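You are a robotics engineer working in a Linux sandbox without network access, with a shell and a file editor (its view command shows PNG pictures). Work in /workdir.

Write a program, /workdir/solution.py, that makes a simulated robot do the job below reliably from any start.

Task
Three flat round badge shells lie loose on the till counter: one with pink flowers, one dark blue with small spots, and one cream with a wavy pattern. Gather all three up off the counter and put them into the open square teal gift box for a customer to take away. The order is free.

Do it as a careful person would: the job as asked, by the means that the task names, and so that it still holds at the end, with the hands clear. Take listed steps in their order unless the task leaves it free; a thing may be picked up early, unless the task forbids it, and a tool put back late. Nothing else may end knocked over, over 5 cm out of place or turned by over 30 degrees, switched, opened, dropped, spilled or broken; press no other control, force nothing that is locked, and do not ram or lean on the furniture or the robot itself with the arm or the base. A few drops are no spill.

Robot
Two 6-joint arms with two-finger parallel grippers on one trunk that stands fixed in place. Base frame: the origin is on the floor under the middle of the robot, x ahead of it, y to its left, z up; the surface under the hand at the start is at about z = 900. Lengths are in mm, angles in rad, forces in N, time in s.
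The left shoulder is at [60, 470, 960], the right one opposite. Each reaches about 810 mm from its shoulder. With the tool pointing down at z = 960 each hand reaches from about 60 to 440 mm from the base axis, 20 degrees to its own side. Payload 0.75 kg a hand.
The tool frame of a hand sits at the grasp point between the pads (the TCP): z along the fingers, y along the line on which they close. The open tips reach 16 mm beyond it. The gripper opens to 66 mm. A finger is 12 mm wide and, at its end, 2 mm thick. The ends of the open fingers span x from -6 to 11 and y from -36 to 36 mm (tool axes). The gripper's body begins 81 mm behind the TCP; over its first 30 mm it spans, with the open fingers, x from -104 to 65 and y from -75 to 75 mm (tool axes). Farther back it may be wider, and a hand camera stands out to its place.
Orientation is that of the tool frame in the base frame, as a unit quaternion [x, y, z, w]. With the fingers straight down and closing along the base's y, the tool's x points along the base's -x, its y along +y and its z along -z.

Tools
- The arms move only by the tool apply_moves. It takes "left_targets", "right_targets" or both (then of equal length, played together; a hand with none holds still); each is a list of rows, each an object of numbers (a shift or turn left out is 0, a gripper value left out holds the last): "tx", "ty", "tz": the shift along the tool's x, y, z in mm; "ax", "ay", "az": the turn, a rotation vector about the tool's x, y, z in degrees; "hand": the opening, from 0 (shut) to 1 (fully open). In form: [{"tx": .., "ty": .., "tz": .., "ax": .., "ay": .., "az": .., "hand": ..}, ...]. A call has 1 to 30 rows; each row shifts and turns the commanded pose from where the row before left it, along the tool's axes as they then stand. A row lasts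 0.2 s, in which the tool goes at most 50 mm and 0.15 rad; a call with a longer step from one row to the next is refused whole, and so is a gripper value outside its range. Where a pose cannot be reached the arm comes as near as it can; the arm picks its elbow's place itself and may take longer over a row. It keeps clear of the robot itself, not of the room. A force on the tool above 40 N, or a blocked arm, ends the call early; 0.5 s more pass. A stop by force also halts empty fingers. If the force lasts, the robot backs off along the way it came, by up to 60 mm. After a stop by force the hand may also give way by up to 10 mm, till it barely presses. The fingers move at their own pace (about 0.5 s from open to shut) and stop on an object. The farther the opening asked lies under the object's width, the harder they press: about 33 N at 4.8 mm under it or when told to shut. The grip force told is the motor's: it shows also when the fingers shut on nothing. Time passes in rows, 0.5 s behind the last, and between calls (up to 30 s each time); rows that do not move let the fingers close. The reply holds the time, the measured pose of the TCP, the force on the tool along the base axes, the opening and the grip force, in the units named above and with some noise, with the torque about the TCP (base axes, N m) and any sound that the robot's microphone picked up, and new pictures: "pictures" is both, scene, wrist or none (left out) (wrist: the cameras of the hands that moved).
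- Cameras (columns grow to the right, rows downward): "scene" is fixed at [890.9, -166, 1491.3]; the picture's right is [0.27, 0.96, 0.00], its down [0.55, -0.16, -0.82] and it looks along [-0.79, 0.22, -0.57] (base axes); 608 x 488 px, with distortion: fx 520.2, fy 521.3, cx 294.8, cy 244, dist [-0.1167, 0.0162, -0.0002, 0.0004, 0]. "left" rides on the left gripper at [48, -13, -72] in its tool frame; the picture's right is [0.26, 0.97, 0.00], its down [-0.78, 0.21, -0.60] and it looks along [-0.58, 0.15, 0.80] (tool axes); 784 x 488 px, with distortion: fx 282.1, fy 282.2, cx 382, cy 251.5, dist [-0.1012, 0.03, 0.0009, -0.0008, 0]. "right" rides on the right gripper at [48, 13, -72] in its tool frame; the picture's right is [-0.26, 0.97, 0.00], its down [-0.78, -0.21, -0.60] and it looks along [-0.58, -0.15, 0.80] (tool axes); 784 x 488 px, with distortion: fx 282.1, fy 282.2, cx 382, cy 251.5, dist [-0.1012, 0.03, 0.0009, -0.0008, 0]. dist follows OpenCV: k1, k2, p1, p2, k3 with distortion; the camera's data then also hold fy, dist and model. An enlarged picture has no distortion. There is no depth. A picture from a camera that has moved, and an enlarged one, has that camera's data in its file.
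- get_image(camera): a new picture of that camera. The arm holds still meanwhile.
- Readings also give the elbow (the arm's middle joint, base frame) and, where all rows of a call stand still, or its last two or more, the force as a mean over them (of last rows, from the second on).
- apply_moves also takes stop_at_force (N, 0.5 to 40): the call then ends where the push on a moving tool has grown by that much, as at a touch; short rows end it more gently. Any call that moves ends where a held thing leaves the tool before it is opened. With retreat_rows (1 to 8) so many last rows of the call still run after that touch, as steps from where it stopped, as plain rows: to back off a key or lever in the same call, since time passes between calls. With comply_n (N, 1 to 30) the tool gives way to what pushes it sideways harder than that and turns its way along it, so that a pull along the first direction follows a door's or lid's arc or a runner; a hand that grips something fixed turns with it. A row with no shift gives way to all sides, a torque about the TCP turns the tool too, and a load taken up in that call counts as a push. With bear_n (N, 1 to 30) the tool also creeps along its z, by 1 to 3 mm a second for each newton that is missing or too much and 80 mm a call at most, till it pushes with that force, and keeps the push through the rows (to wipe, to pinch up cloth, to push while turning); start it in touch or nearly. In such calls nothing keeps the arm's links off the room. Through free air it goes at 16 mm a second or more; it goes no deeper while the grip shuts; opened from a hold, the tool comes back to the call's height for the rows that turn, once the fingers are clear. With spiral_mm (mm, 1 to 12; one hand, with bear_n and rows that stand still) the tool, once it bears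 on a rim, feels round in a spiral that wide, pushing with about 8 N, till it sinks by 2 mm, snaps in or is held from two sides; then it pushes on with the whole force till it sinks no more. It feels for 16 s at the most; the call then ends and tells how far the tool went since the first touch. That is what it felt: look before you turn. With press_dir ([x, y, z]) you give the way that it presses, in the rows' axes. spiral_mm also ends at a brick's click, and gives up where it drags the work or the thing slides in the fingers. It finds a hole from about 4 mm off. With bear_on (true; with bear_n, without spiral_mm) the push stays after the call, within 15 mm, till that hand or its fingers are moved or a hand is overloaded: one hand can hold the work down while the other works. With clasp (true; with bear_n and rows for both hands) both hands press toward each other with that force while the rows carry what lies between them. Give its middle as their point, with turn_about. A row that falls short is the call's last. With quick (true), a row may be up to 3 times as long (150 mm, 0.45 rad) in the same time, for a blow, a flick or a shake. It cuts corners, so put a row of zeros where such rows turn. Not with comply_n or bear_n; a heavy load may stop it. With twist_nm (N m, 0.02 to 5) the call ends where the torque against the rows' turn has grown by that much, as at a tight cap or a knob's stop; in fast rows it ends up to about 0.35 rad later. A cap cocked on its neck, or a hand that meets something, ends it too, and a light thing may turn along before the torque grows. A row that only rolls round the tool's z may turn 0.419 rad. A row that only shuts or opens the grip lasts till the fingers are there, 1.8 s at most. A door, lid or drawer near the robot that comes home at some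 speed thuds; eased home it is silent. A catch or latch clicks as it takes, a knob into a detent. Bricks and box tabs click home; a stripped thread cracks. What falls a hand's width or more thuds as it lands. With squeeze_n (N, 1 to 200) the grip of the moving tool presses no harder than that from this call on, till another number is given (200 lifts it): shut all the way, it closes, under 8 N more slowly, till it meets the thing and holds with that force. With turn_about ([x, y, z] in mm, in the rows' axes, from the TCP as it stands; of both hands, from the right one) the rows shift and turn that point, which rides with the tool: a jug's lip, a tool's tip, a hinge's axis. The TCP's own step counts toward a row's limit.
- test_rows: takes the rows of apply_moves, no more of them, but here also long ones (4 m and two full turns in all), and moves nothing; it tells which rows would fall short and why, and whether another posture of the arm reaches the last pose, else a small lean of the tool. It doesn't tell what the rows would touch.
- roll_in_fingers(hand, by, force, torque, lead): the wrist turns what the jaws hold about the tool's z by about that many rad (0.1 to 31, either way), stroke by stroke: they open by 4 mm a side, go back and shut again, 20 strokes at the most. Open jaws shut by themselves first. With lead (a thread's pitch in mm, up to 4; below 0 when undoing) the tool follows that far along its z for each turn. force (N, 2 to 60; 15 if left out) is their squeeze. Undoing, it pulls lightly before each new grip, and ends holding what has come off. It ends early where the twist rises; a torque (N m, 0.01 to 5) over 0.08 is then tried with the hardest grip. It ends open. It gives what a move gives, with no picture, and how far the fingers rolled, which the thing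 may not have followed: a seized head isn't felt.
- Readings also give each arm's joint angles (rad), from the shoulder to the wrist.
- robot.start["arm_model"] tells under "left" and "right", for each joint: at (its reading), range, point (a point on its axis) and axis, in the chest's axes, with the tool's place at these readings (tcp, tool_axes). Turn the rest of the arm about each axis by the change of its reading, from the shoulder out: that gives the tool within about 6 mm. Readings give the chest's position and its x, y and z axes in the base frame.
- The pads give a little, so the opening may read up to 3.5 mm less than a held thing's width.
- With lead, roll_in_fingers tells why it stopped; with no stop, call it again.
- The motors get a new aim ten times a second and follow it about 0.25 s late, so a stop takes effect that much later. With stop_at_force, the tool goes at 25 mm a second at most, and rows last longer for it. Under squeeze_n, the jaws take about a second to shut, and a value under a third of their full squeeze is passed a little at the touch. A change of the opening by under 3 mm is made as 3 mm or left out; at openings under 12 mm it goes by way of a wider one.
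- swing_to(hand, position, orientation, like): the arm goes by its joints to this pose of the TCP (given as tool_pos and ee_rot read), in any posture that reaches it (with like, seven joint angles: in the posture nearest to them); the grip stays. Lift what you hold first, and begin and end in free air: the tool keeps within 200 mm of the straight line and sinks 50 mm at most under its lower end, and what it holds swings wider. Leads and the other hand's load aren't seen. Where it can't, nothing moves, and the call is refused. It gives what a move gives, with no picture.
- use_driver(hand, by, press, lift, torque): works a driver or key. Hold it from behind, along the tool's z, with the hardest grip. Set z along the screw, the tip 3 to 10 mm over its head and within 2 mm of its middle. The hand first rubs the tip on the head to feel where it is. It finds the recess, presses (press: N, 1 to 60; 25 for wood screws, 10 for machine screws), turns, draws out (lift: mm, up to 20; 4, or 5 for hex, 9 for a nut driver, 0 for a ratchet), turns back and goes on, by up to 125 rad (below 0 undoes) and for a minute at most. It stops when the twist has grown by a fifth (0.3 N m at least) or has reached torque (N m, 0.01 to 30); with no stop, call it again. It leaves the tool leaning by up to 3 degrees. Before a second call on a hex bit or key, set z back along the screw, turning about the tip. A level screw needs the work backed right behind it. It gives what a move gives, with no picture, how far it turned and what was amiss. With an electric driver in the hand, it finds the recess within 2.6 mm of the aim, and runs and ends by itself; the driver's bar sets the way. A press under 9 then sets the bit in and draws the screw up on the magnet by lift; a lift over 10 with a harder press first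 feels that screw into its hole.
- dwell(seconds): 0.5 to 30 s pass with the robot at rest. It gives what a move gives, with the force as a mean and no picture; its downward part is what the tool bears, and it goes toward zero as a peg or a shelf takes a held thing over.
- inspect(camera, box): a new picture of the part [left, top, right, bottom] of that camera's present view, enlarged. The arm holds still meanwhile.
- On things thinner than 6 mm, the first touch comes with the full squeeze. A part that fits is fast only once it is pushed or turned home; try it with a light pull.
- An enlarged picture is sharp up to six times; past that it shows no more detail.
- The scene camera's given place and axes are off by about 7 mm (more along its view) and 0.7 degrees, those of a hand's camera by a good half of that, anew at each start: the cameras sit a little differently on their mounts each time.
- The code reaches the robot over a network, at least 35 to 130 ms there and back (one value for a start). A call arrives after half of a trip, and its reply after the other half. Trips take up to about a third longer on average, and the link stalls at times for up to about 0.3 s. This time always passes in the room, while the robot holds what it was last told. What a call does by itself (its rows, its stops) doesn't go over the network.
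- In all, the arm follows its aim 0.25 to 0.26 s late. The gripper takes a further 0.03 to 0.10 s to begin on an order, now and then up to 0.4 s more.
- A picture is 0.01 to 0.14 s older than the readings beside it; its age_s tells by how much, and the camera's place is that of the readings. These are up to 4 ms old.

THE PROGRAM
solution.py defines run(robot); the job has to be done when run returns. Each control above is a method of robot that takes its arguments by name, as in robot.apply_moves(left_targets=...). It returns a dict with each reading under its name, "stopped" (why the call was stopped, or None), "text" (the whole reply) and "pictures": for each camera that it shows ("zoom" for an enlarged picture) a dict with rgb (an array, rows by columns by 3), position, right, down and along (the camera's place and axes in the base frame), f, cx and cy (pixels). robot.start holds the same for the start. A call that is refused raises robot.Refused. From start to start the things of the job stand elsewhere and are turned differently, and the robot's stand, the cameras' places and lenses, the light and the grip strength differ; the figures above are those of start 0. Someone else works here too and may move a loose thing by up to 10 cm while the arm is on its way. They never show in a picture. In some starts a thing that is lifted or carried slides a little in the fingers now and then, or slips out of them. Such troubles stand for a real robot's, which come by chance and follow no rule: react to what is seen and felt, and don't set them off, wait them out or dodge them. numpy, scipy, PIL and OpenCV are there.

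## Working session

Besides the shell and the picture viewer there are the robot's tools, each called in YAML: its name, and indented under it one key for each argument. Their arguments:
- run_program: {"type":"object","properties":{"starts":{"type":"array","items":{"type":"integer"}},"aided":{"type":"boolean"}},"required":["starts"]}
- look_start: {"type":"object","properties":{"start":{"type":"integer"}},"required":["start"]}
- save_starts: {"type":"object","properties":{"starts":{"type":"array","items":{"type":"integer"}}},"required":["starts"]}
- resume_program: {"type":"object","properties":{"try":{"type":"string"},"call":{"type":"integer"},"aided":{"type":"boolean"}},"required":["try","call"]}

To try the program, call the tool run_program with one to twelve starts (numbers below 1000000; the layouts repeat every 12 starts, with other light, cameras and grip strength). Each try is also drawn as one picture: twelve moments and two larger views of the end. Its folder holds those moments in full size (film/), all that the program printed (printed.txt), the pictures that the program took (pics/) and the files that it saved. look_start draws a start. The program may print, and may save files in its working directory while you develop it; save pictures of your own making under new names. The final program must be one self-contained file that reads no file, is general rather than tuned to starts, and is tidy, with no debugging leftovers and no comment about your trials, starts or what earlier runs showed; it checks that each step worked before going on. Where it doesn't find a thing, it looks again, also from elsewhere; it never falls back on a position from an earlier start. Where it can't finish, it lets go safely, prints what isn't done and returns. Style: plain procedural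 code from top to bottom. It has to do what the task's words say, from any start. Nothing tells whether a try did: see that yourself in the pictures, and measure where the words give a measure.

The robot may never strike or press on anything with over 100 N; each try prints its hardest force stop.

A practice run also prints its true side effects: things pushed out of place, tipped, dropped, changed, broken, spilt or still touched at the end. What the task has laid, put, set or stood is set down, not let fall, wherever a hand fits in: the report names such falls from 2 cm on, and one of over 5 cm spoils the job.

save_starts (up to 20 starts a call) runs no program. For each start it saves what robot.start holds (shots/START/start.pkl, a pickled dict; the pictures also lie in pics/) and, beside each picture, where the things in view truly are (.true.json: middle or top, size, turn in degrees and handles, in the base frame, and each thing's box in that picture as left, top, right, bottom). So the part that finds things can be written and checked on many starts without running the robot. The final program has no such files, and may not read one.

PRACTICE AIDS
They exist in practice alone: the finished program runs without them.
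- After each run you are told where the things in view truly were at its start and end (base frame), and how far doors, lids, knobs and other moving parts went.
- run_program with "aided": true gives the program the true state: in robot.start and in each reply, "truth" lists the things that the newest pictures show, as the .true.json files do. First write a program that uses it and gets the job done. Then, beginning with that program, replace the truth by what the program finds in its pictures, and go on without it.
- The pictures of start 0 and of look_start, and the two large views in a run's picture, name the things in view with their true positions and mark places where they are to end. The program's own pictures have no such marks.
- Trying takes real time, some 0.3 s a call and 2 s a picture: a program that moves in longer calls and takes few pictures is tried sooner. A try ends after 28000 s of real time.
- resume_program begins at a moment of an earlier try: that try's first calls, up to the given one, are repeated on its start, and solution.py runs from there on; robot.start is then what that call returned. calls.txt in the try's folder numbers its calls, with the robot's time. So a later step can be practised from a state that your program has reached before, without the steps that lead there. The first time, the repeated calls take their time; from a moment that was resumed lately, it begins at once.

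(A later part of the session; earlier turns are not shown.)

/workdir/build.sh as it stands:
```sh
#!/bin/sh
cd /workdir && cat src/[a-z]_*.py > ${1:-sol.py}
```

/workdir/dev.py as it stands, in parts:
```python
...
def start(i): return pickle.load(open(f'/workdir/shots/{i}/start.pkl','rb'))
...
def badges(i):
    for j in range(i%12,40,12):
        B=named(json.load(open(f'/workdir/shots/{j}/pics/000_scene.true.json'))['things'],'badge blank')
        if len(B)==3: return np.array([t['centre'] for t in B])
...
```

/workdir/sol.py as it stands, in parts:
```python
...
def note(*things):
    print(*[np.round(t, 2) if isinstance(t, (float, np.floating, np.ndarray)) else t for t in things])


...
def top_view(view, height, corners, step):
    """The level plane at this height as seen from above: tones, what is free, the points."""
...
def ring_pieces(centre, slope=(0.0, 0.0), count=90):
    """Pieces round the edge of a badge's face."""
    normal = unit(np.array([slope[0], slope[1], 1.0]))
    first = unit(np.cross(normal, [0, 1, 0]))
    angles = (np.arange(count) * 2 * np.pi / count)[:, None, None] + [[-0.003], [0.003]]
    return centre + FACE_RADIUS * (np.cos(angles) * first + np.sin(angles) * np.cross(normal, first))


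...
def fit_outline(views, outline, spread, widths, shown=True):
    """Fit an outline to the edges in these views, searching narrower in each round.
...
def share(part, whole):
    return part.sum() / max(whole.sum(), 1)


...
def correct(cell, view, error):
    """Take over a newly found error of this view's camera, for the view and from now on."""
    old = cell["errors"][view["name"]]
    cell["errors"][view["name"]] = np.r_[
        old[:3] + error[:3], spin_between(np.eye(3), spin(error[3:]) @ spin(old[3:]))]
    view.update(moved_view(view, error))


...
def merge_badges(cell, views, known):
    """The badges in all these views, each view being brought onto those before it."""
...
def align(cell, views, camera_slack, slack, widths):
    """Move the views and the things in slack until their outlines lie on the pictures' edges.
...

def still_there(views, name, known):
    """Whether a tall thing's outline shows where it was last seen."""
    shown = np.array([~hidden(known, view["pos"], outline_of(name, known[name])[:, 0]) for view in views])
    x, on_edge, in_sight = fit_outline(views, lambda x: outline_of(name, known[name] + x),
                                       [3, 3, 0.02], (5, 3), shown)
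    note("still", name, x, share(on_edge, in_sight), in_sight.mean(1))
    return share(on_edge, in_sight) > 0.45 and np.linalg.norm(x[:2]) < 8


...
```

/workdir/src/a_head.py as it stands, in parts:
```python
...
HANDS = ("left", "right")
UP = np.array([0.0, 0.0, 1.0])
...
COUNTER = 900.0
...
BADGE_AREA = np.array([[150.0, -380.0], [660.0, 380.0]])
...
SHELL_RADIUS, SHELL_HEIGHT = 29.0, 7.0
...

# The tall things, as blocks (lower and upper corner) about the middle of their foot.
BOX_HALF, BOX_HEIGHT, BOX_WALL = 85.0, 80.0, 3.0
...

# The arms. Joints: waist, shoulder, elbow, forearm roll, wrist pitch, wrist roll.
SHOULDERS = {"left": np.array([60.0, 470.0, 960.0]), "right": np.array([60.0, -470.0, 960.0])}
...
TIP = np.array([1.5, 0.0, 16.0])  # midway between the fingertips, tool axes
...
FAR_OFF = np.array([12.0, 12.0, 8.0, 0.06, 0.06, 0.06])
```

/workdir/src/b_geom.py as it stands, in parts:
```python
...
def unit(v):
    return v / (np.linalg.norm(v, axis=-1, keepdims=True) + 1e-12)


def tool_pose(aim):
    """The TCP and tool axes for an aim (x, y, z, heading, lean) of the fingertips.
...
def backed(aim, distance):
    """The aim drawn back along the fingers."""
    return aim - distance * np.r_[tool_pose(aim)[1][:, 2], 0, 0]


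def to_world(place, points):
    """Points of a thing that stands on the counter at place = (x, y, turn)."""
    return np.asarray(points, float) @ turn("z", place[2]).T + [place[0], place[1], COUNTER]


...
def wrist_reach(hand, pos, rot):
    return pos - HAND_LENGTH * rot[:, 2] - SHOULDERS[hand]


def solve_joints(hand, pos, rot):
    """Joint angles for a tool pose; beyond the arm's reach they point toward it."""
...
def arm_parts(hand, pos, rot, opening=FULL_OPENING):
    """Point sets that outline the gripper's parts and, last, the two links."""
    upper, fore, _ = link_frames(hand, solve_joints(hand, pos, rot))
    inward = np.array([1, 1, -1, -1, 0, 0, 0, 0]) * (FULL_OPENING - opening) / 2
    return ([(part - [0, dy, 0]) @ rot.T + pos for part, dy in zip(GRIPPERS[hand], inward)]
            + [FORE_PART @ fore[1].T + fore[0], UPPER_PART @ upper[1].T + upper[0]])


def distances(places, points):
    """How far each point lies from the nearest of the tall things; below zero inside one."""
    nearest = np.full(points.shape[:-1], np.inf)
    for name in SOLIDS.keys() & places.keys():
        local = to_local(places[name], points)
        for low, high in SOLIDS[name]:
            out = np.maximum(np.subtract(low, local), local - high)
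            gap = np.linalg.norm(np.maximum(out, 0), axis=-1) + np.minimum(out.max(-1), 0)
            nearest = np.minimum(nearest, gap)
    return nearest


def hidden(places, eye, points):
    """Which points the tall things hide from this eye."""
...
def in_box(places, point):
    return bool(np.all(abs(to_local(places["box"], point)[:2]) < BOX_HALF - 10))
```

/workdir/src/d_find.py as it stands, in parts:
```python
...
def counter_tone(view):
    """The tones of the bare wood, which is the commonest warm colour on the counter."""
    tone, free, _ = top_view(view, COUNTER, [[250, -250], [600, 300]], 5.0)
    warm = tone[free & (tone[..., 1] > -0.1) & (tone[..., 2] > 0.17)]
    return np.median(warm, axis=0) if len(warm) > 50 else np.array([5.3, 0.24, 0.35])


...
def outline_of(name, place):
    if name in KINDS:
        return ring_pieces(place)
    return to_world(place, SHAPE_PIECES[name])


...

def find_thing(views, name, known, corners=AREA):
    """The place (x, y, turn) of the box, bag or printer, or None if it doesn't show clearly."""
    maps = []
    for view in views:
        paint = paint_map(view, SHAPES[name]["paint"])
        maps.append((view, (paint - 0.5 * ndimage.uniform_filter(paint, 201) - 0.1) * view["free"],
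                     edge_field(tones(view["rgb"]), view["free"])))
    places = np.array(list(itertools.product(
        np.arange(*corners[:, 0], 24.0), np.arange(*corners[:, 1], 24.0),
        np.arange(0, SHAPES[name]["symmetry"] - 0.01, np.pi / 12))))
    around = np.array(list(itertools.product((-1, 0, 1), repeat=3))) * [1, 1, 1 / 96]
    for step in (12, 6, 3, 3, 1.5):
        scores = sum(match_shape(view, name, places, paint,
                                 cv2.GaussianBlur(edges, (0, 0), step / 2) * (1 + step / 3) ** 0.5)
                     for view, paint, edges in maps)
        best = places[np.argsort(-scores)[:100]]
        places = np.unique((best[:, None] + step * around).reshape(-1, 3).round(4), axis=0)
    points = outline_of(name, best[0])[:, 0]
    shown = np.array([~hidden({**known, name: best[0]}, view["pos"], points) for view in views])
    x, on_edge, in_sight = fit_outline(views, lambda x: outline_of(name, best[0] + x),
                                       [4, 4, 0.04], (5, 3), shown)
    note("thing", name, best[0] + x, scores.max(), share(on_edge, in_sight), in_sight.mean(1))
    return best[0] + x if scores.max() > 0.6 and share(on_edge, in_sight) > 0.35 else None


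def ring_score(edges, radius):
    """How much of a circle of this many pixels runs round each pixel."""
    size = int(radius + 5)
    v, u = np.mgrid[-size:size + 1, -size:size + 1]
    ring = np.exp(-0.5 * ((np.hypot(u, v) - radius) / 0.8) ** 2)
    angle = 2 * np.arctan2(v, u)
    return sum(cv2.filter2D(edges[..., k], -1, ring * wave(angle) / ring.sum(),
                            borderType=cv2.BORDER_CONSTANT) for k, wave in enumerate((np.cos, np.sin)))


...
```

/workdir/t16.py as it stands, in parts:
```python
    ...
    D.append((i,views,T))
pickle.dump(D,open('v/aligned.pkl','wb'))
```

```bash
cd /workdir && python - <<'EOF'
s=open('src/a_head.py').read()
a=s.index('# The tall things'); b=s.index('# The arms.')
s=s[:a]+'''# The tall things, as blocks (lower and upper corner) about the middle of their foot:
# "blocks" give the outline that is looked for, "solids" what hides things and stands in the
# way, and "margin" the room that is left for rounded or uneven sides.
BOX_HALF, BOX_FLOOR = 85.0, 3.0
BAG_BLOCKS = [[(-103, -57, 2), (103, 57, 223)]]
PRINTER_BLOCKS = [[(-70, -91, 3), (73, 93, 50)], [(-66, -20, 49), (67, 92, 129)],
                  [(-188, -4, 7), (-69, 75, 11)]]
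SHAPES = {
    "box": dict(paint="teal", symmetry=np.pi / 2, margin=0, blocks=[[(-85, -85, 0), (85, 85, 80)]],
                solids=[[(-85, -85, 0), (-82, 85, 80)], [(82, -85, 0), (85, 85, 80)],
                        [(-85, -85, 0), (85, -82, 80)], [(-85, 82, 0), (85, 85, 80)]]),
    "bag": dict(paint="kraft", symmetry=np.pi, margin=4, blocks=BAG_BLOCKS,
                solids=BAG_BLOCKS + [[(-42, y - 3, 223), (42, y + 3, 341)] for y in (-55, 55)]),
    "printer": dict(paint="grey", symmetry=2 * np.pi, margin=4, blocks=PRINTER_BLOCKS,
                    solids=PRINTER_BLOCKS + [[(-101, 2, 95), (-66, 68, 107)]]),
}

'''+s[b:]
s+='''
# The longest and the easy distance from shoulder to wrist, and the wrist's limits.
LONGEST_SPAN, EASY_SPAN = 594.0, 570.0
PITCH_LIMIT, ROLL_LIMIT = 2.15, 2.95

# How far each joint rests from its command after turning up (first row) or down.
JOINT_LAG = np.array([[-0.003, 0.000, -0.005, -0.004, -0.006, -0.005],
                      [0.004, 0.040, 0.020, 0.004, 0.010, 0.005]])

# Aims (x, y, z, heading, lean) high above everything: at rest over the robot's own stand, and
# for looking at the counter.
REST = {"left": np.array([150, 320, 1190, -0.9, 0.0]), "right": np.array([150, -320, 1190, 0.9, 0.0])}
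LOOKOUTS = [
    {"left": np.array([255, 140, 1185, -0.3, 0.23]), "right": np.array([245, -110, 1185, 0.26, 0.25])},
    {"left": np.array([330, 150, 1180, -0.9, 0.3]), "right": np.array([270, -130, 1170, 0.9, 0.15])},
    {"left": np.array([230, 200, 1190, -1.3, 0.1]), "right": np.array([240, -80, 1180, -0.4, 0.15])},
]
HOVER = 105.0
'''
open('src/a_head.py','w').write(s)

s=open('src/b_geom.py').read()
s=s.replace('SOLIDS.keys()','SHAPES.keys()').replace('SOLIDS[name]','SHAPES[name]["solids"]')
s=s.replace('nearest = np.minimum(nearest, gap)','nearest = np.minimum(nearest, gap - SHAPES[name]["margin"])')
open('src/b_geom.py','w').write(s)

s=open('src/d_find.py').read()
a=s.index('    points = outline_of(name, best[0])'); b=s.index('def ring_score')
s=s[:a]+'''    note("thing", name, best[0], scores.max())
    return refit_thing(views, name, {**known, name: best[0]}) if scores.max() > 0.6 else None


'''+s[b:]
s=s.replace('''def find_thing(''','''def refit_thing(views, name, known):
    """A tall thing's place made exact, or None if its outline isn't where it is believed to be."""
    points = outline_of(name, known[name])[:, 0]
    shown = np.array([~hidden(known, view["pos"], points) for view in views])
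    x, on_edge, in_sight = fit_outline(views, lambda x: outline_of(name, known[name] + x),
                                       [4, 4, 0.03], (6, 4, 3), shown)
    note("refit", name, x, share(on_edge, in_sight), in_sight.mean(1))
    return known[name] + x if share(on_edge, in_sight) > 0.38 else None


def find_thing(''')
open('src/d_find.py','w').write(s)

s=open('src/e_look.py').read()
a=s.index('def still_there')
s=s[:a]+'''def update_thing(cell, views, name):
    """Check a tall thing's place, and look for it anew where that fails."""
    places = cell["places"]
    place = refit_thing(views, name, places) if name in places else None
    if place is None:
        places.pop(name, None)
        place = find_thing(views, name, places)
    if place is not None:
        places[name] = place


def update_places(cell, views):
    """Find the badges and the tall things in the views of all three cameras."""
    places = cell["places"]
    for kind in KINDS:
        places.pop(kind, None)
    places.update(merge_badges(cell, views, places))
    update_thing(cell, views, "box")
    update_thing(cell, views, "printer")
    if "box" not in places:
        return
    slack = {"box": [5, 5, 0.03], "printer": [5, 5, 0.03]}
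    slack.update({kind: [5, 5, 5 if in_box(places, places[kind]) else 0.3]
                  for kind in KINDS if kind in places})
    align(cell, views, FAR_OFF / 3, slack, (6, 4, 2))

    # The pictures only tie the cameras to each other; the arms tie them to the base frame.
    drift = np.mean([cell["errors"][hand][:2] for hand in HANDS], axis=0)
    for view in views:
        correct(cell, view, np.r_[-drift, 0, 0, 0, 0])
    for place in places.values():
        place[:2] -= drift
    update_thing(cell, views, "bag")
'''
open('src/e_look.py','w').write(s)
EOF
cat > src/f_plan.py <<'EOF'


# ---------------------------------------------------------------- planning

def span_of(hand, aim):
    return np.linalg.norm(wrist_reach(hand, *tool_pose(aim)))


def can_reach(hand, aim):
    if span_of(hand, aim) > LONGEST_SPAN:
        return False
    joints = solve_joints(hand, *tool_pose(aim))
    return 0.3 < joints[4] < PITCH_LIMIT and abs(joints[5]) < ROLL_LIMIT and abs(joints[3]) < 1.2


def raised(hand, aim, distance):
    """The aim drawn back along the fingers, and toward the shoulder as far as the reach asks."""
    aim = backed(aim, distance)
    inward = -unit(wrist_reach(hand, *tool_pose(aim)) * [1, 1, 0])
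    while span_of(hand, aim) > LONGEST_SPAN - 2:
        aim[:3] += 3 * inward
    return aim


def line(start, end, size=22.0):
    """Aims in even steps from behind the start up to the end."""
    count = int(max(np.linalg.norm(end[:3] - start[:3]) / size,
                    np.linalg.norm(end[3:] - start[3:]) / size * 200)) + 1
    return list(np.linspace(start, end, count + 1)[1:])


def room_at(places, hand, aim, load=None):
    """How near the arm, with what it holds (points in tool axes), comes to the tall things."""
    pos, rot = tool_pose(aim)
    parts = arm_parts(hand, pos, rot) + ([] if load is None else [load @ rot.T + pos])
    return distances(places, np.vstack(parts)).min()


def low_aim(point, heading, lean):
    """The aim at which the fingertips just touch the surface at this point."""
    return np.array([point[0], point[1], point[2] + 5 * abs(np.sin(lean)), heading, lean])


def posture_cost(hand, aim):
    """What a posture costs before any obstacle is looked at."""
    if not can_reach(hand, aim):
        return np.inf
    joints = solve_joints(hand, *tool_pose(aim))
    span = max(span_of(hand, aim), span_of(hand, backed(aim, HOVER)) - 10)
    return 12 * abs(aim[4]) + 1.5 * abs(joints[5]) + max(0, span - EASY_SPAN) / 3


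def room_cost(places, hand, aim, kind, load):
    """What it costs to come down on this aim near the tall things and the other badges."""
    hover = raised(hand, aim, HOVER)
    if not can_reach(hand, hover):
        return np.inf
    room = np.inf
    for step in [aim, backed(aim, 25), backed(aim, 50), backed(aim, 75), hover]:
        room = min(room, room_at(places, hand, step, load))
        if room < 1.5:
            return np.inf
    pos, rot = tool_pose(aim)
    tips = np.array([[x, y, TIP[2]] for x in (-4, 7) for y in (-36, 36)]) @ rot.T + pos
    gap = min([np.linalg.norm(tips[:, :2] - places[other][:2], axis=1).min() - SHELL_RADIUS
               for other in KINDS if other != kind and other in places], default=np.inf)
    return max(0, 18 - room) ** 2 / 10 + np.clip(10 - gap, 0, 16) ** 2 / 5


def cheapest(places, hand, choices, kind, load=None):
    """The cheapest of these (cost, aim) pairs, with posture and room counted in."""
    choices = [(cost + posture_cost(hand, aim), aim) for cost, aim in choices]
    best = (np.inf, None)
    for cost, aim in sorted(choices, key=lambda choice: choice[0]):
        if cost >= best[0]:
            break
        cost += room_cost(places, hand, aim, kind, load)
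        if cost < best[0]:
            best = (cost, aim)
    return best


def outward(hand, point):
    return np.arctan2(point[1] - SHOULDERS[hand][1], point[0] - SHOULDERS[hand][0])


def plan_grip(places, hand, kind, point, failed=()):
    """The best way to take a badge at this point; ways that have failed cost more."""
    choices = []
    for swing, lean in itertools.product(np.radians(np.arange(-165, 166, 7.5)),
                                         np.radians(np.arange(-10, 31, 5))):
        aim = low_aim([point[0], point[1], COUNTER], outward(hand, point) + swing, lean)
        tried = sum(np.linalg.norm(old[:2] - aim[:2]) < 12 and abs(old[3] - aim[3]) < 0.3
                    for old in failed)
        choices.append((8 * tried, aim))
    return cheapest(places, hand, choices, kind)


def level_load(lean):
    """The rim of a badge that was gripped at this lean, in tool axes."""
    return (ring_pieces(3.5 * UP, count=24)[:, 0] * [0.9, 0.9, 1]) @ tool_pose(
        np.array([0, 0, 0, 0, lean]))[1] + TIP


def plan_box_spot(places, hand, kind, grip_lean, load):
    """The best way to lay a held badge on the box's floor, beside those that lie there."""
    others = [places[other] for other in KINDS if other != kind and other in places]
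    choices = []
    for quarter, ahead, aside in itertools.product(range(4), (-42, -21, 0, 21, 42), (-10, 0, 10)):
        side = places["box"] + [0, 0, quarter * np.pi / 2]
        point = to_world(side, [ahead, aside, BOX_FLOOR])
        heading = outward(hand, point) + (side[2] - outward(hand, point) + np.pi) % (2 * np.pi) - np.pi
        crowding = sum(np.clip(70 - np.linalg.norm(point[:2] - other[:2]), 0, 24) ** 2 / 20
                       for other in others)
        for lean in np.radians(np.arange(-5, 26, 5)):
            tipping = 60 * (lean - grip_lean) ** 2
            choices.append((crowding + tipping + (42 - abs(ahead)) / 3, low_aim(point, heading, lean)))
    return cheapest(places, hand, choices, kind, load)


def bare_spots(views, places):
    """Points where the views show nothing but wood round a badge's room."""
    votes = 0
    for view in views:
        tone, free, points = top_view(view, COUNTER, BADGE_AREA, 3.0)
        off = abs(cv2.GaussianBlur(tone, (0, 0), 0.7) - counter_tone(view))
        wood = (off[..., 0] < 0.4) & (off[..., 1] < 0.17) & (off[..., 2] < 0.2)
        votes = votes + (free & ~hidden(places, view["pos"], points)) * np.where(wood, 1, -1)
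    clear = 3.0 * ndimage.distance_transform_edt(votes > 0) > 45
    return points[::7, ::7][clear[::7, ::7]]


def plan_handover(places, spots, hand, kind, grip_lean, load):
    """The best way to lay a held badge on the counter where the other hand can take it."""
    other = HANDS[1 - HANDS.index(hand)]
    far = np.maximum(*[np.linalg.norm(spots[:, :2] - SHOULDERS[each][:2], axis=1) for each in HANDS])
    cramped = np.maximum(0, 90 - distances(places, spots + 40 * UP))
    best = (np.inf, None)
    for point in spots[np.argsort(far + cramped)][:6]:
        choices = [(60 * (lean - grip_lean) ** 2, low_aim(point, outward(hand, point) + swing, lean))
                   for swing in np.radians(np.arange(-90, 91, 15))
                   for lean in np.radians(np.arange(0, 26, 5))]
        cost, aim = cheapest(places, hand, choices, kind, load)
        if cost < best[0]:
            cost += plan_grip(places, other, kind, point)[0]
        if cost < best[0]:
            best = (cost, aim)
    return best


def choose_job(cell, kinds):
    """The easiest next job as (kind, hand, grip, to_box), or None if no badge can be gripped."""
    places, best = cell["places"], (np.inf, None)
    for kind, hand in itertools.product(kinds, HANDS):
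        cost, grip = plan_grip(places, hand, kind, places[kind], cell[hand]["failed"])
        note("grip", kind, hand, cost, grip is not None and grip * [1, 1, 1, 57.3, 57.3])
        if cost >= best[0]:
            continue
        load = level_load(grip[4])
        direct = plan_box_spot(places, hand, kind, grip[4], load)[0]
        note("   box", direct)
        if cost + direct < best[0]:
            best = (cost + direct, (kind, hand, grip, True))
        if hand == min(HANDS, key=lambda each: np.linalg.norm(places["box"][:2] - SHOULDERS[each][:2])):
            continue
        if cost + 25 < best[0]:
            handover = 25 + plan_handover(places, cell["spots"], hand, kind, grip[4], load)[0]
            note("   handover", handover)
            if cost + handover < best[0]:
                best = (cost + handover, (kind, hand, grip, False))
    return best[1]


def plan_route(places, hand, start, end, load):
    """The lowest way from one aim to another that keeps well clear of the tall things."""
    ends = min(room_at(places, hand, aim, load) for aim in (start, end))
    routes = [[]] + [[raised(hand, aim, max(0, height - aim[2])) for aim in (start, end)]
                     for height in (1030, 1070, 1110, 1160)] + [[LOOKOUTS[0][hand]]]
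    best = (-np.inf, None)
    for corners in routes:
        corners = [start] + corners + [end]
        route = [aim for a, b in zip(corners, corners[1:]) for aim in line(a, b)]
        room = min(room_at(places, hand, aim, load) - 50 * (not can_reach(hand, aim)) for aim in route)
        if room >= min(30, ends - 1):
            return route
        if room > best[0]:
            best = (room, route)
    note("tight route", best[0], ends)
    return best[1]
EOF
./build.sh; cat > t18.py <<'EOF'
from dev import *
import sol
from sol import *
import time,sys
D=pickle.load(open('v/aligned.pkl','rb'))
for i,views,T in D:
    if sys.argv[1:] and str(i) not in sys.argv[1:]: continue
    sol.note=lambda *a:0
    T=dict(T); cell=dict(places=T,spots=bare_spots(views,T),left=dict(failed=[]),right=dict(failed=[])); print('start',i,len(cell['spots'])); t=time.time()
    for n in range(7):
        todo=[k for k in KINDS if not in_box(T,T[k])]
        if not todo: break
        job=choose_job(cell,todo)
        if job is None: print('   NONE',todo); break
        k,h,g,box=job; load=level_load(g[4]); c=plan_grip(T,h,k,T[k])[0]
        c2,aim=plan_box_spot(T,h,k,g[4],load) if box else plan_handover(T,cell['spots'],h,k,g[4],load)
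        rm=lambda a,l=None:min(room_at(T,h,backed(a,d),l) for d in(0,25,50,75))
        sol.note=lambda *a:print('      ',*a)
        r=[plan_route(T,h,a,b,l) for a,b,l in((LOOKOUTS[0][h],raised(h,g,HOVER),None),(raised(h,g,HOVER),raised(h,aim,HOVER),load),(raised(h,aim,HOVER),LOOKOUTS[0][h],None))]
        sol.note=lambda *a:0
        print('   %-9s %-5s'%(k,h),(g*[1,1,1,57.3,57.3]).round()[[0,1,3,4]],'c %.0f room %.0f span %.0f ->'%(c,rm(g),span_of(h,g)),'box' if box else 'relay',(aim*[1,1,1,57.3,57.3]).round()[[0,1,3,4]],'c %.0f room %.0f'%(c2,rm(aim,load)),'top %.0f'%max(a[2] for a in r[1]))
        T[k]=np.r_[aim[:2],905]
    print('   %.1f s'%(time.time()-t))
EOF
python t18.py
```

```text
start 14 55
   dark blue right [390.  60.  58.  20.] c 4 room 24 span 571 -> box [ 346. -105.   99.    5.] c 12 room 10 top 1030
   flowered  right [302. 125.  68.  25.] c 5 room 53 span 569 -> box [ 360. -188.  -81.   25.] c 19 room 8 top 1027
   cream     left  [472.  -1. -79.  25.] c 6 room 19 span 567 -> relay [276.  40. -63.  20.] c 7 room 71 top 1000
   cream     right [276.  40.  67.  10.] c 2 room 40 span 540 -> box [ 312. -153.    9.    0.] c 25 room 8 top 1030
   7.0 s
start 18 68
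   flowered  right [352. -15. -93.  -5.] c 5 room 19 span 546 -> box [ 301. -112.   86.    0.] c 7 room 11 top 1030
   dark blue right [390.  60.  58.  20.] c 4 room 36 span 571 -> box [ 340. -167.   -4.   15.] c 12 room 10 top 1006
   cream     right [473. -52.  -7.  25.] c 12 room 11 span 555 -> box [ 256. -162.  176.   10.] c 16 room 10 top 1030
   5.6 s
start 0 57
   flowered  right [287.  72.  67.  10.] c 7 room 16 span 572 -> box [366. -84.  11.   5.] c 9 room 10 top 1030
   dark blue left  [390.  60. -66.   5.] c 1 room 18 span 533 -> box [307. -54. -79.   5.] c 32 room 4 top 1008
   cream     right [470.  40.  14.  30.] c 32 room 4 span 588 -> box [ 323. -136.  -79.   15.] c 18 room 10 top 1029
   5.5 s
start 1 68
   dark blue right [390.  60.  58.  20.] c 5 room 36 span 571 -> box [ 340. -120.   87.    5.] c 13 room 10 top 1030
   cream     right [470.  40.  36.  30.] c 7 room 17 span 567 -> box [ 390. -165.   -3.   25.] c 18 room 8 top 1027
   flowered  left  [315. 184. -18.   0.] c 1 room 20 span 415 -> relay [297.  19. -62.   0.] c 1 room 24 top 1005
   flowered  left  [297.  19. -62.   0.] c 0 room 24 span 534 -> relay [297.  19. -62.   0.] c 1 room 24 top 1005
   flowered  left  [297.  19. -62.   0.] c 0 room 24 span 534 -> relay [297.  19. -62.   0.] c 1 room 24 top 1005
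   flowered  left  [297.  19. -62.   0.] c 0 room 24 span 534 -> relay [297.  19. -62.   0.] c 1 room 24 top 1005
   flowered  left  [297.  19. -62.   0.] c 0 room 24 span 534 -> relay [297.  19. -62.   0.] c 1 room 24 top 1005
   10.7 s
start 15 25
   flowered  right [327.  61.  63.  15.] c 3 room 58 span 560 -> box [ 426. -156.   42.   10.] c 9 room 10 top 1030
   dark blue right [440.  10.  52.  20.] c 4 room 16 span 559 -> box [ 416. -222.  -48.   15.] c 13 room 10 top 1029
   cream     right [520. -10.  45.  25.] c 8 room 16 span 578 -> box [ 359. -160.  132.   15.] c 14 room 10 top 1185
   5.1 s
start 16 54
   flowered  right [267.  74.  69.  15.] c 3 room 35 span 549 -> box [340. -93.  66.  10.] c 9 room 10 top 1030
   dark blue right [390.  60.  58.  20.] c 4 room 21 span 571 -> box [ 357. -158.  -24.   15.] c 13 room 10 top 1029
   cream     right [470.  40.  36.  30.] c 7 room 17 span 567 -> box [ 280. -123.  156.   15.] c 19 room 9 top 1185
   6.0 s
start 22 6
   dark blue left  [440. 110. -43.   5.] c 1 room 32 span 529 -> box [ 351. -101.  -82.   20.] c 33 room 8 top 1030
   flowered  left  [355. 175. -45.   0.] c 0 room 23 span 446 -> box [342. -38. -82.   5.] c 37 room 4 top 1008
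   cream     left  [520.  90.  13.  25.] c 14 room 10 span 564 -> relay [339.  82. -54.  20.] c 26 room 45 top 1000
   cream     right [339.  82.  63.  15.] c 22 room 6 span 584 -> box [398. -62.   8.  10.] c 19 room 10 top 1030
   4.9 s
start 35 42
   flowered  right [298.  49.  65.  10.] c 2 room 76 span 557 -> box [ 314. -158.   89.    5.] c 9 room 10 top 1030
   dark blue right [390.  10.  55.  15.] c 3 room 48 span 549 -> box [ 356. -211.   -1.   10.] c 11 room 10 top 1007
   cream     right [470. -10.  48.  20.] c 4 room 18 span 563 -> box [ 272. -210.  179.   10.] c 14 room 10 top 1030
   6.1 s
start 5 54
   flowered  right [336. -12. -69.  -5.] c 4 room 18 span 545 -> box [ 365. -123.   94.    0.] c 7 room 11 top 1030
   dark blue left  [302. 175. -51.   0.] c 0 room 17 span 413 -> relay [297.  61. -60.   0.] c 3 room 47 top 1005
   dark blue left  [297.  61. -60.   0.] c 0 room 47 span 499 -> relay [297.  61. -60.   0.] c 3 room 47 top 1005
   dark blue left  [297.  61. -60.   0.] c 0 room 47 span 499 -> relay [297.  61. -60.   0.] c 3 room 47 top 1005
   dark blue left  [297.  61. -60.   0.] c 0 room 47 span 499 -> relay [297.  61. -60.   0.] c 3 room 47 top 1005
   dark blue left  [297.  61. -60.   0.] c 0 room 47 span 499 -> relay [297.  61. -60.   0.] c 3 room 47 top 1005
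   dark blue left  [297.  61. -60.   0.] c 0 room 47 span 499 -> relay [297.  61. -60.   0.] c 3 room 47 top 1005
   13.7 s
start 7 56
   flowered  right [265. 136.  71.  25.] c 5 room 67 span 567 -> box [ 385. -134.    2.   20.] c 12 room 10 top 1028
       tight route 3.3031951608724697 17.684974004408133
   dark blue right [ 393.   24. -101.  -10.] c 16 room 13 span 580 -> box [ 301. -136.    2.   -5.] c 9 room 10 top 1008
   cream     right [470.  40.  36.  30.] c 7 room 16 span 567 -> box [342. -93.  92.  10.] c 27 room 11 top 1030
   6.6 s
start 8 67
   flowered  right [291.  23.  80.   5.] c 2 room 17 span 550 -> box [ 363. -122.   26.    0.] c 7 room 10 top 1030
   dark blue right [410.  27.  32.  15.] c 7 room 16 span 578 -> box [ 298. -107.  116.   10.] c 11 room 10 top 1030
   cream     right [471.  40.  29.  30.] c 11 room 12 span 573 -> box [ 335. -182.  -64.   20.] c 19 room 8 top 1028
   8.0 s
start 9 58
   flowered  right [262. 179.  73.  30.] c 12 room 57 span 587 -> box [380. -93.  10.  20.] c 14 room 10 top 1028
   dark blue left  [390.  60. -59.   5.] c 1 room 22 span 532 -> relay [297.  82. -59.   0.] c 4 room 24 top 1005
   dark blue right [297.  82.  67.  15.] c 3 room 23 span 567 -> box [322. -60. 100.  10.] c 11 room 10 top 1030
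   cream     left  [470.  40. -99.  10.] c 21 room 11 span 593 -> relay [297.  82. -59.   5.] c 5 room 33 top 1005
   cream     right [297.  82.  67.  15.] c 3 room 23 span 567 -> box [ 336. -143.  -80.   10.] c 13 room 10 top 1030
   12.3 s
```

```bash
cd /workdir && ls && cat build.sh && wc -l src/*.py && cat src/a_head.py src/a_note.py src/b_geom.py
```

```text
__pycache__
build.sh
dev.py
exp005.py
exp006.py
kin.py
lib.py
pics
runs
shots
sol.py
solution.py
src
start0
t1.py
t10.py
t11.py
t12.py
t13.py
t14.py
t15.py
t16.py
t17.py
t18.py
t2.py
t3.py
t4.py
t5.py
t6.py
t7.py
t8.py
t9.py
v
vis.py
#!/bin/sh
cd /workdir && cat src/[a-z]_*.py > ${1:-sol.py}
   69 src/a_head.py
    4 src/a_note.py
  137 src/b_geom.py
  151 src/c_pics.py
  166 src/d_find.py
  143 src/e_look.py
  189 src/f_plan.py
  859 total
"""Gather the three badge shells off the counter and lay them in the teal gift box.

Lengths are in mm and angles in rad. All places are kept as the scene camera sees them, and
each arm is lined up with that frame through its own hand camera.
"""
import itertools

import cv2
import numpy as np
from scipy import ndimage
from scipy.optimize import least_squares
from scipy.spatial.transform import Rotation

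HANDS = ("left", "right")
UP = np.array([0.0, 0.0, 1.0])

# The counter, and the part of it that is searched (lower and upper corner).
COUNTER = 900.0
AREA = np.array([[230.0, -480.0], [700.0, 400.0]])
BADGE_AREA = np.array([[150.0, -380.0], [660.0, 380.0]])

# A badge: its shell, and the printed face that stands out a little over it.
KINDS = ("flowered", "dark blue", "cream")
SHELL_RADIUS, SHELL_HEIGHT = 29.0, 7.0
FACE_RADIUS, FACE_HEIGHT = 33.0, 5.0

# The tall things, as blocks (lower and upper corner) about the middle of their foot:
# "blocks" give the outline that is looked for, "solids" what hides things and stands in the
# way, and "margin" the room that is left for rounded or uneven sides.
BOX_HALF, BOX_FLOOR = 85.0, 3.0
BAG_BLOCKS = [[(-103, -57, 2), (103, 57, 223)]]
PRINTER_BLOCKS = [[(-70, -91, 3), (73, 93, 50)], [(-66, -20, 49), (67, 92, 129)],
                  [(-188, -4, 7), (-69, 75, 11)]]
SHAPES = {
    "box": dict(paint="teal", symmetry=np.pi / 2, margin=0, blocks=[[(-85, -85, 0), (85, 85, 80)]],
                solids=[[(-85, -85, 0), (-82, 85, 80)], [(82, -85, 0), (85, 85, 80)],
                        [(-85, -85, 0), (85, -82, 80)], [(-85, 82, 0), (85, 85, 80)]]),
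    "bag": dict(paint="kraft", symmetry=np.pi, margin=4, blocks=BAG_BLOCKS,
                solids=BAG_BLOCKS + [[(-42, y - 3, 223), (42, y + 3, 341)] for y in (-55, 55)]),
    "printer": dict(paint="grey", symmetry=2 * np.pi, margin=4, blocks=PRINTER_BLOCKS,
                    solids=PRINTER_BLOCKS + [[(-101, 2, 95), (-66, 68, 107)]]),
}

# The arms. Joints: waist, shoulder, elbow, forearm roll, wrist pitch, wrist roll.
SHOULDERS = {"left": np.array([60.0, 470.0, 960.0]), "right": np.array([60.0, -470.0, 960.0])}
UPPER_ARM, FOREARM, HAND_LENGTH = 305.9, 300.0, 199.7
FULL_OPENING = 66.0
TIP = np.array([1.5, 0.0, 16.0])  # midway between the fingertips, tool axes

# How far a camera may be from where it is read to be: shift, and turn about the TCP.
FAR_OFF = np.array([12.0, 12.0, 8.0, 0.06, 0.06, 0.06])

# The longest and the easy distance from shoulder to wrist, and the wrist's limits.
LONGEST_SPAN, EASY_SPAN = 594.0, 570.0
PITCH_LIMIT, ROLL_LIMIT = 2.15, 2.95

# How far each joint rests from its command after turning up (first row) or down.
JOINT_LAG = np.array([[-0.003, 0.000, -0.005, -0.004, -0.006, -0.005],
                      [0.004, 0.040, 0.020, 0.004, 0.010, 0.005]])

# Aims (x, y, z, heading, lean) high above everything: at rest over the robot's own stand, and
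# for looking at the counter.
REST = {"left": np.array([150, 320, 1190, -0.9, 0.0]), "right": np.array([150, -320, 1190, 0.9, 0.0])}
LOOKOUTS = [
    {"left": np.array([255, 140, 1185, -0.3, 0.23]), "right": np.array([245, -110, 1185, 0.26, 0.25])},
    {"left": np.array([330, 150, 1180, -0.9, 0.3]), "right": np.array([270, -130, 1170, 0.9, 0.15])},
    {"left": np.array([230, 200, 1190, -1.3, 0.1]), "right": np.array([240, -80, 1180, -0.4, 0.15])},
]
HOVER = 105.0


def note(*things):
    print(*[np.round(t, 2) if isinstance(t, (float, np.floating, np.ndarray)) else t for t in things])


# ---------------------------------------------------------------- geometry

def spin(vector):
    """The rotation matrix of a rotation vector."""
    return cv2.Rodrigues(np.array(vector, float))[0]


def turn(axis, angle):
    return spin([angle * (axis == name) for name in "xyz"])


def spin_between(a, b):
    """The rotation vector, in base axes, that turns orientation a into b."""
    return Rotation.from_matrix(b @ a.T).as_rotvec()


def unit(v):
    return v / (np.linalg.norm(v, axis=-1, keepdims=True) + 1e-12)


def tool_pose(aim):
    """The TCP and tool axes for an aim (x, y, z, heading, lean) of the fingertips.

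    The fingers point down with their tips level, lean toward the heading and close across it.
    """
    rot = turn("z", aim[3]) @ turn("y", -aim[4]) @ np.diag([-1.0, 1.0, -1.0])
    return aim[:3] - rot @ TIP, rot


def backed(aim, distance):
    """The aim drawn back along the fingers."""
    return aim - distance * np.r_[tool_pose(aim)[1][:, 2], 0, 0]


def to_world(place, points):
    """Points of a thing that stands on the counter at place = (x, y, turn)."""
    return np.asarray(points, float) @ turn("z", place[2]).T + [place[0], place[1], COUNTER]


def to_local(place, points):
    return (np.asarray(points, float) - [place[0], place[1], COUNTER]) @ turn("z", place[2])


def wrist_reach(hand, pos, rot):
    return pos - HAND_LENGTH * rot[:, 2] - SHOULDERS[hand]


def solve_joints(hand, pos, rot):
    """Joint angles for a tool pose; beyond the arm's reach they point toward it."""
    reach = wrist_reach(hand, pos, rot)
    span = np.clip(np.linalg.norm(reach), 50.0, UPPER_ARM + FOREARM - 1.0)
    waist = np.arctan2(reach[1], reach[0])
    shoulder = (np.arctan2(np.hypot(reach[0], reach[1]), reach[2])
                - np.arccos((UPPER_ARM ** 2 + span ** 2 - FOREARM ** 2) / (2 * UPPER_ARM * span)))
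    elbow = np.arccos((span ** 2 - UPPER_ARM ** 2 - FOREARM ** 2) / (2 * UPPER_ARM * FOREARM))
    m = (turn("z", waist) @ turn("y", shoulder + elbow)).T @ rot
    return np.array([waist, shoulder, elbow, np.arctan2(m[1, 2], m[0, 2]),
                     np.arccos(np.clip(m[2, 2], -1, 1)), np.arctan2(m[2, 1], -m[2, 0])])


def link_frames(hand, joints):
    """The poses of the upper arm, the forearm and the tool; z runs along each."""
    upper = turn("z", joints[0]) @ turn("y", joints[1])
    fore = upper @ turn("y", joints[2])
    tool = fore @ turn("z", joints[3]) @ turn("y", joints[4]) @ turn("z", joints[5])
    elbow = SHOULDERS[hand] + UPPER_ARM * upper[:, 2]
    tcp = elbow + FOREARM * fore[:, 2] + HAND_LENGTH * tool[:, 2]
    return (SHOULDERS[hand], upper), (elbow, fore), (tcp, tool)


def prism(front, back, spacing):
    """Points on a prism between two rectangles, each given as (x0, x1, y0, y1, z)."""
    front, back = np.array(front, float), np.array(back, float)
    points = []
    for share in np.linspace(0, 1, int(abs(front[4] - back[4]) / spacing) + 2):
        x0, x1, y0, y1, z = front + share * (back - front)
        xs = np.linspace(x0, x1, int(abs(x1 - x0) / spacing) + 2)
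        ys = np.linspace(y0, y1, int(abs(y1 - y0) / spacing) + 2)
        points += [(x, y, z) for x in xs for y in ys
                   if share == 0 or x in (x0, x1) or y in (y0, y1)]
    return np.array(points)


def gripper_parts(hand):
    """The open gripper in tool axes: the four finger parts, then its body, camera and wrist."""
    side = 1 if hand == "right" else -1
    finger = prism((-3.5, 6.5, 33, 35, 16), (-25, 23, 38, 61, -45), 7)
    slide = prism((-22, 22, 38, 62, -45), (-18, 20, 38, 62, -81), 10)
    return [finger, slide, finger * [1, -1, 1], slide * [1, -1, 1],
            prism((-22, 24, -75, 75, -81), (-22, 24, -75, 75, -100), 12),
            prism((-104, 34, -24, 24, -88), (-104, 34, -24, 24, -135), 16),
            prism((44, 65, 3 * side, 26 * side, -70), (30, 65, 3 * side, 26 * side, -95), 10),
            prism((-30, 30, -35, 35, -135), (-35, 35, -35, 35, -225), 30)]


GRIPPERS = {hand: gripper_parts(hand) for hand in HANDS}
UPPER_PART = prism((-35, 25, -35, 35, 0), (-75, 25, -35, 35, UPPER_ARM + 20), 30)
FORE_PART = prism((-28, 28, -35, 35, -20), (-28, 28, -35, 35, FOREARM + 20), 25)


def arm_parts(hand, pos, rot, opening=FULL_OPENING):
    """Point sets that outline the gripper's parts and, last, the two links."""
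    upper, fore, _ = link_frames(hand, solve_joints(hand, pos, rot))
    inward = np.array([1, 1, -1, -1, 0, 0, 0, 0]) * (FULL_OPENING - opening) / 2
    return ([(part - [0, dy, 0]) @ rot.T + pos for part, dy in zip(GRIPPERS[hand], inward)]
            + [FORE_PART @ fore[1].T + fore[0], UPPER_PART @ upper[1].T + upper[0]])


def distances(places, points):
    """How far each point lies from the nearest of the tall things; below zero inside one."""
    nearest = np.full(points.shape[:-1], np.inf)
    for name in SHAPES.keys() & places.keys():
        local = to_local(places[name], points)
        for low, high in SHAPES[name]["solids"]:
            out = np.maximum(np.subtract(low, local), local - high)
            gap = np.linalg.norm(np.maximum(out, 0), axis=-1) + np.minimum(out.max(-1), 0)
            nearest = np.minimum(nearest, gap - SHAPES[name]["margin"])
    return nearest


def hidden(places, eye, points):
    """Which points the tall things hide from this eye."""
    behind = np.zeros(points.shape[:-1], bool)
    for name in SHAPES.keys() & places.keys():
        start = to_local(places[name], eye)
        ray = to_local(places[name], points) - start + 1e-9
        for low, high in SHAPES[name]["solids"]:
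            a, b = (np.add(low, 0.5) - start) / ray, (np.subtract(high, 0.5) - start) / ray
            enter, leave = np.minimum(a, b).max(-1), np.maximum(a, b).min(-1)
            behind |= (enter < leave) & (enter > 0) & (enter < 1)
    return behind


def in_box(places, point):
    return bool(np.all(abs(to_local(places["box"], point)[:2]) < BOX_HALF - 10))
```

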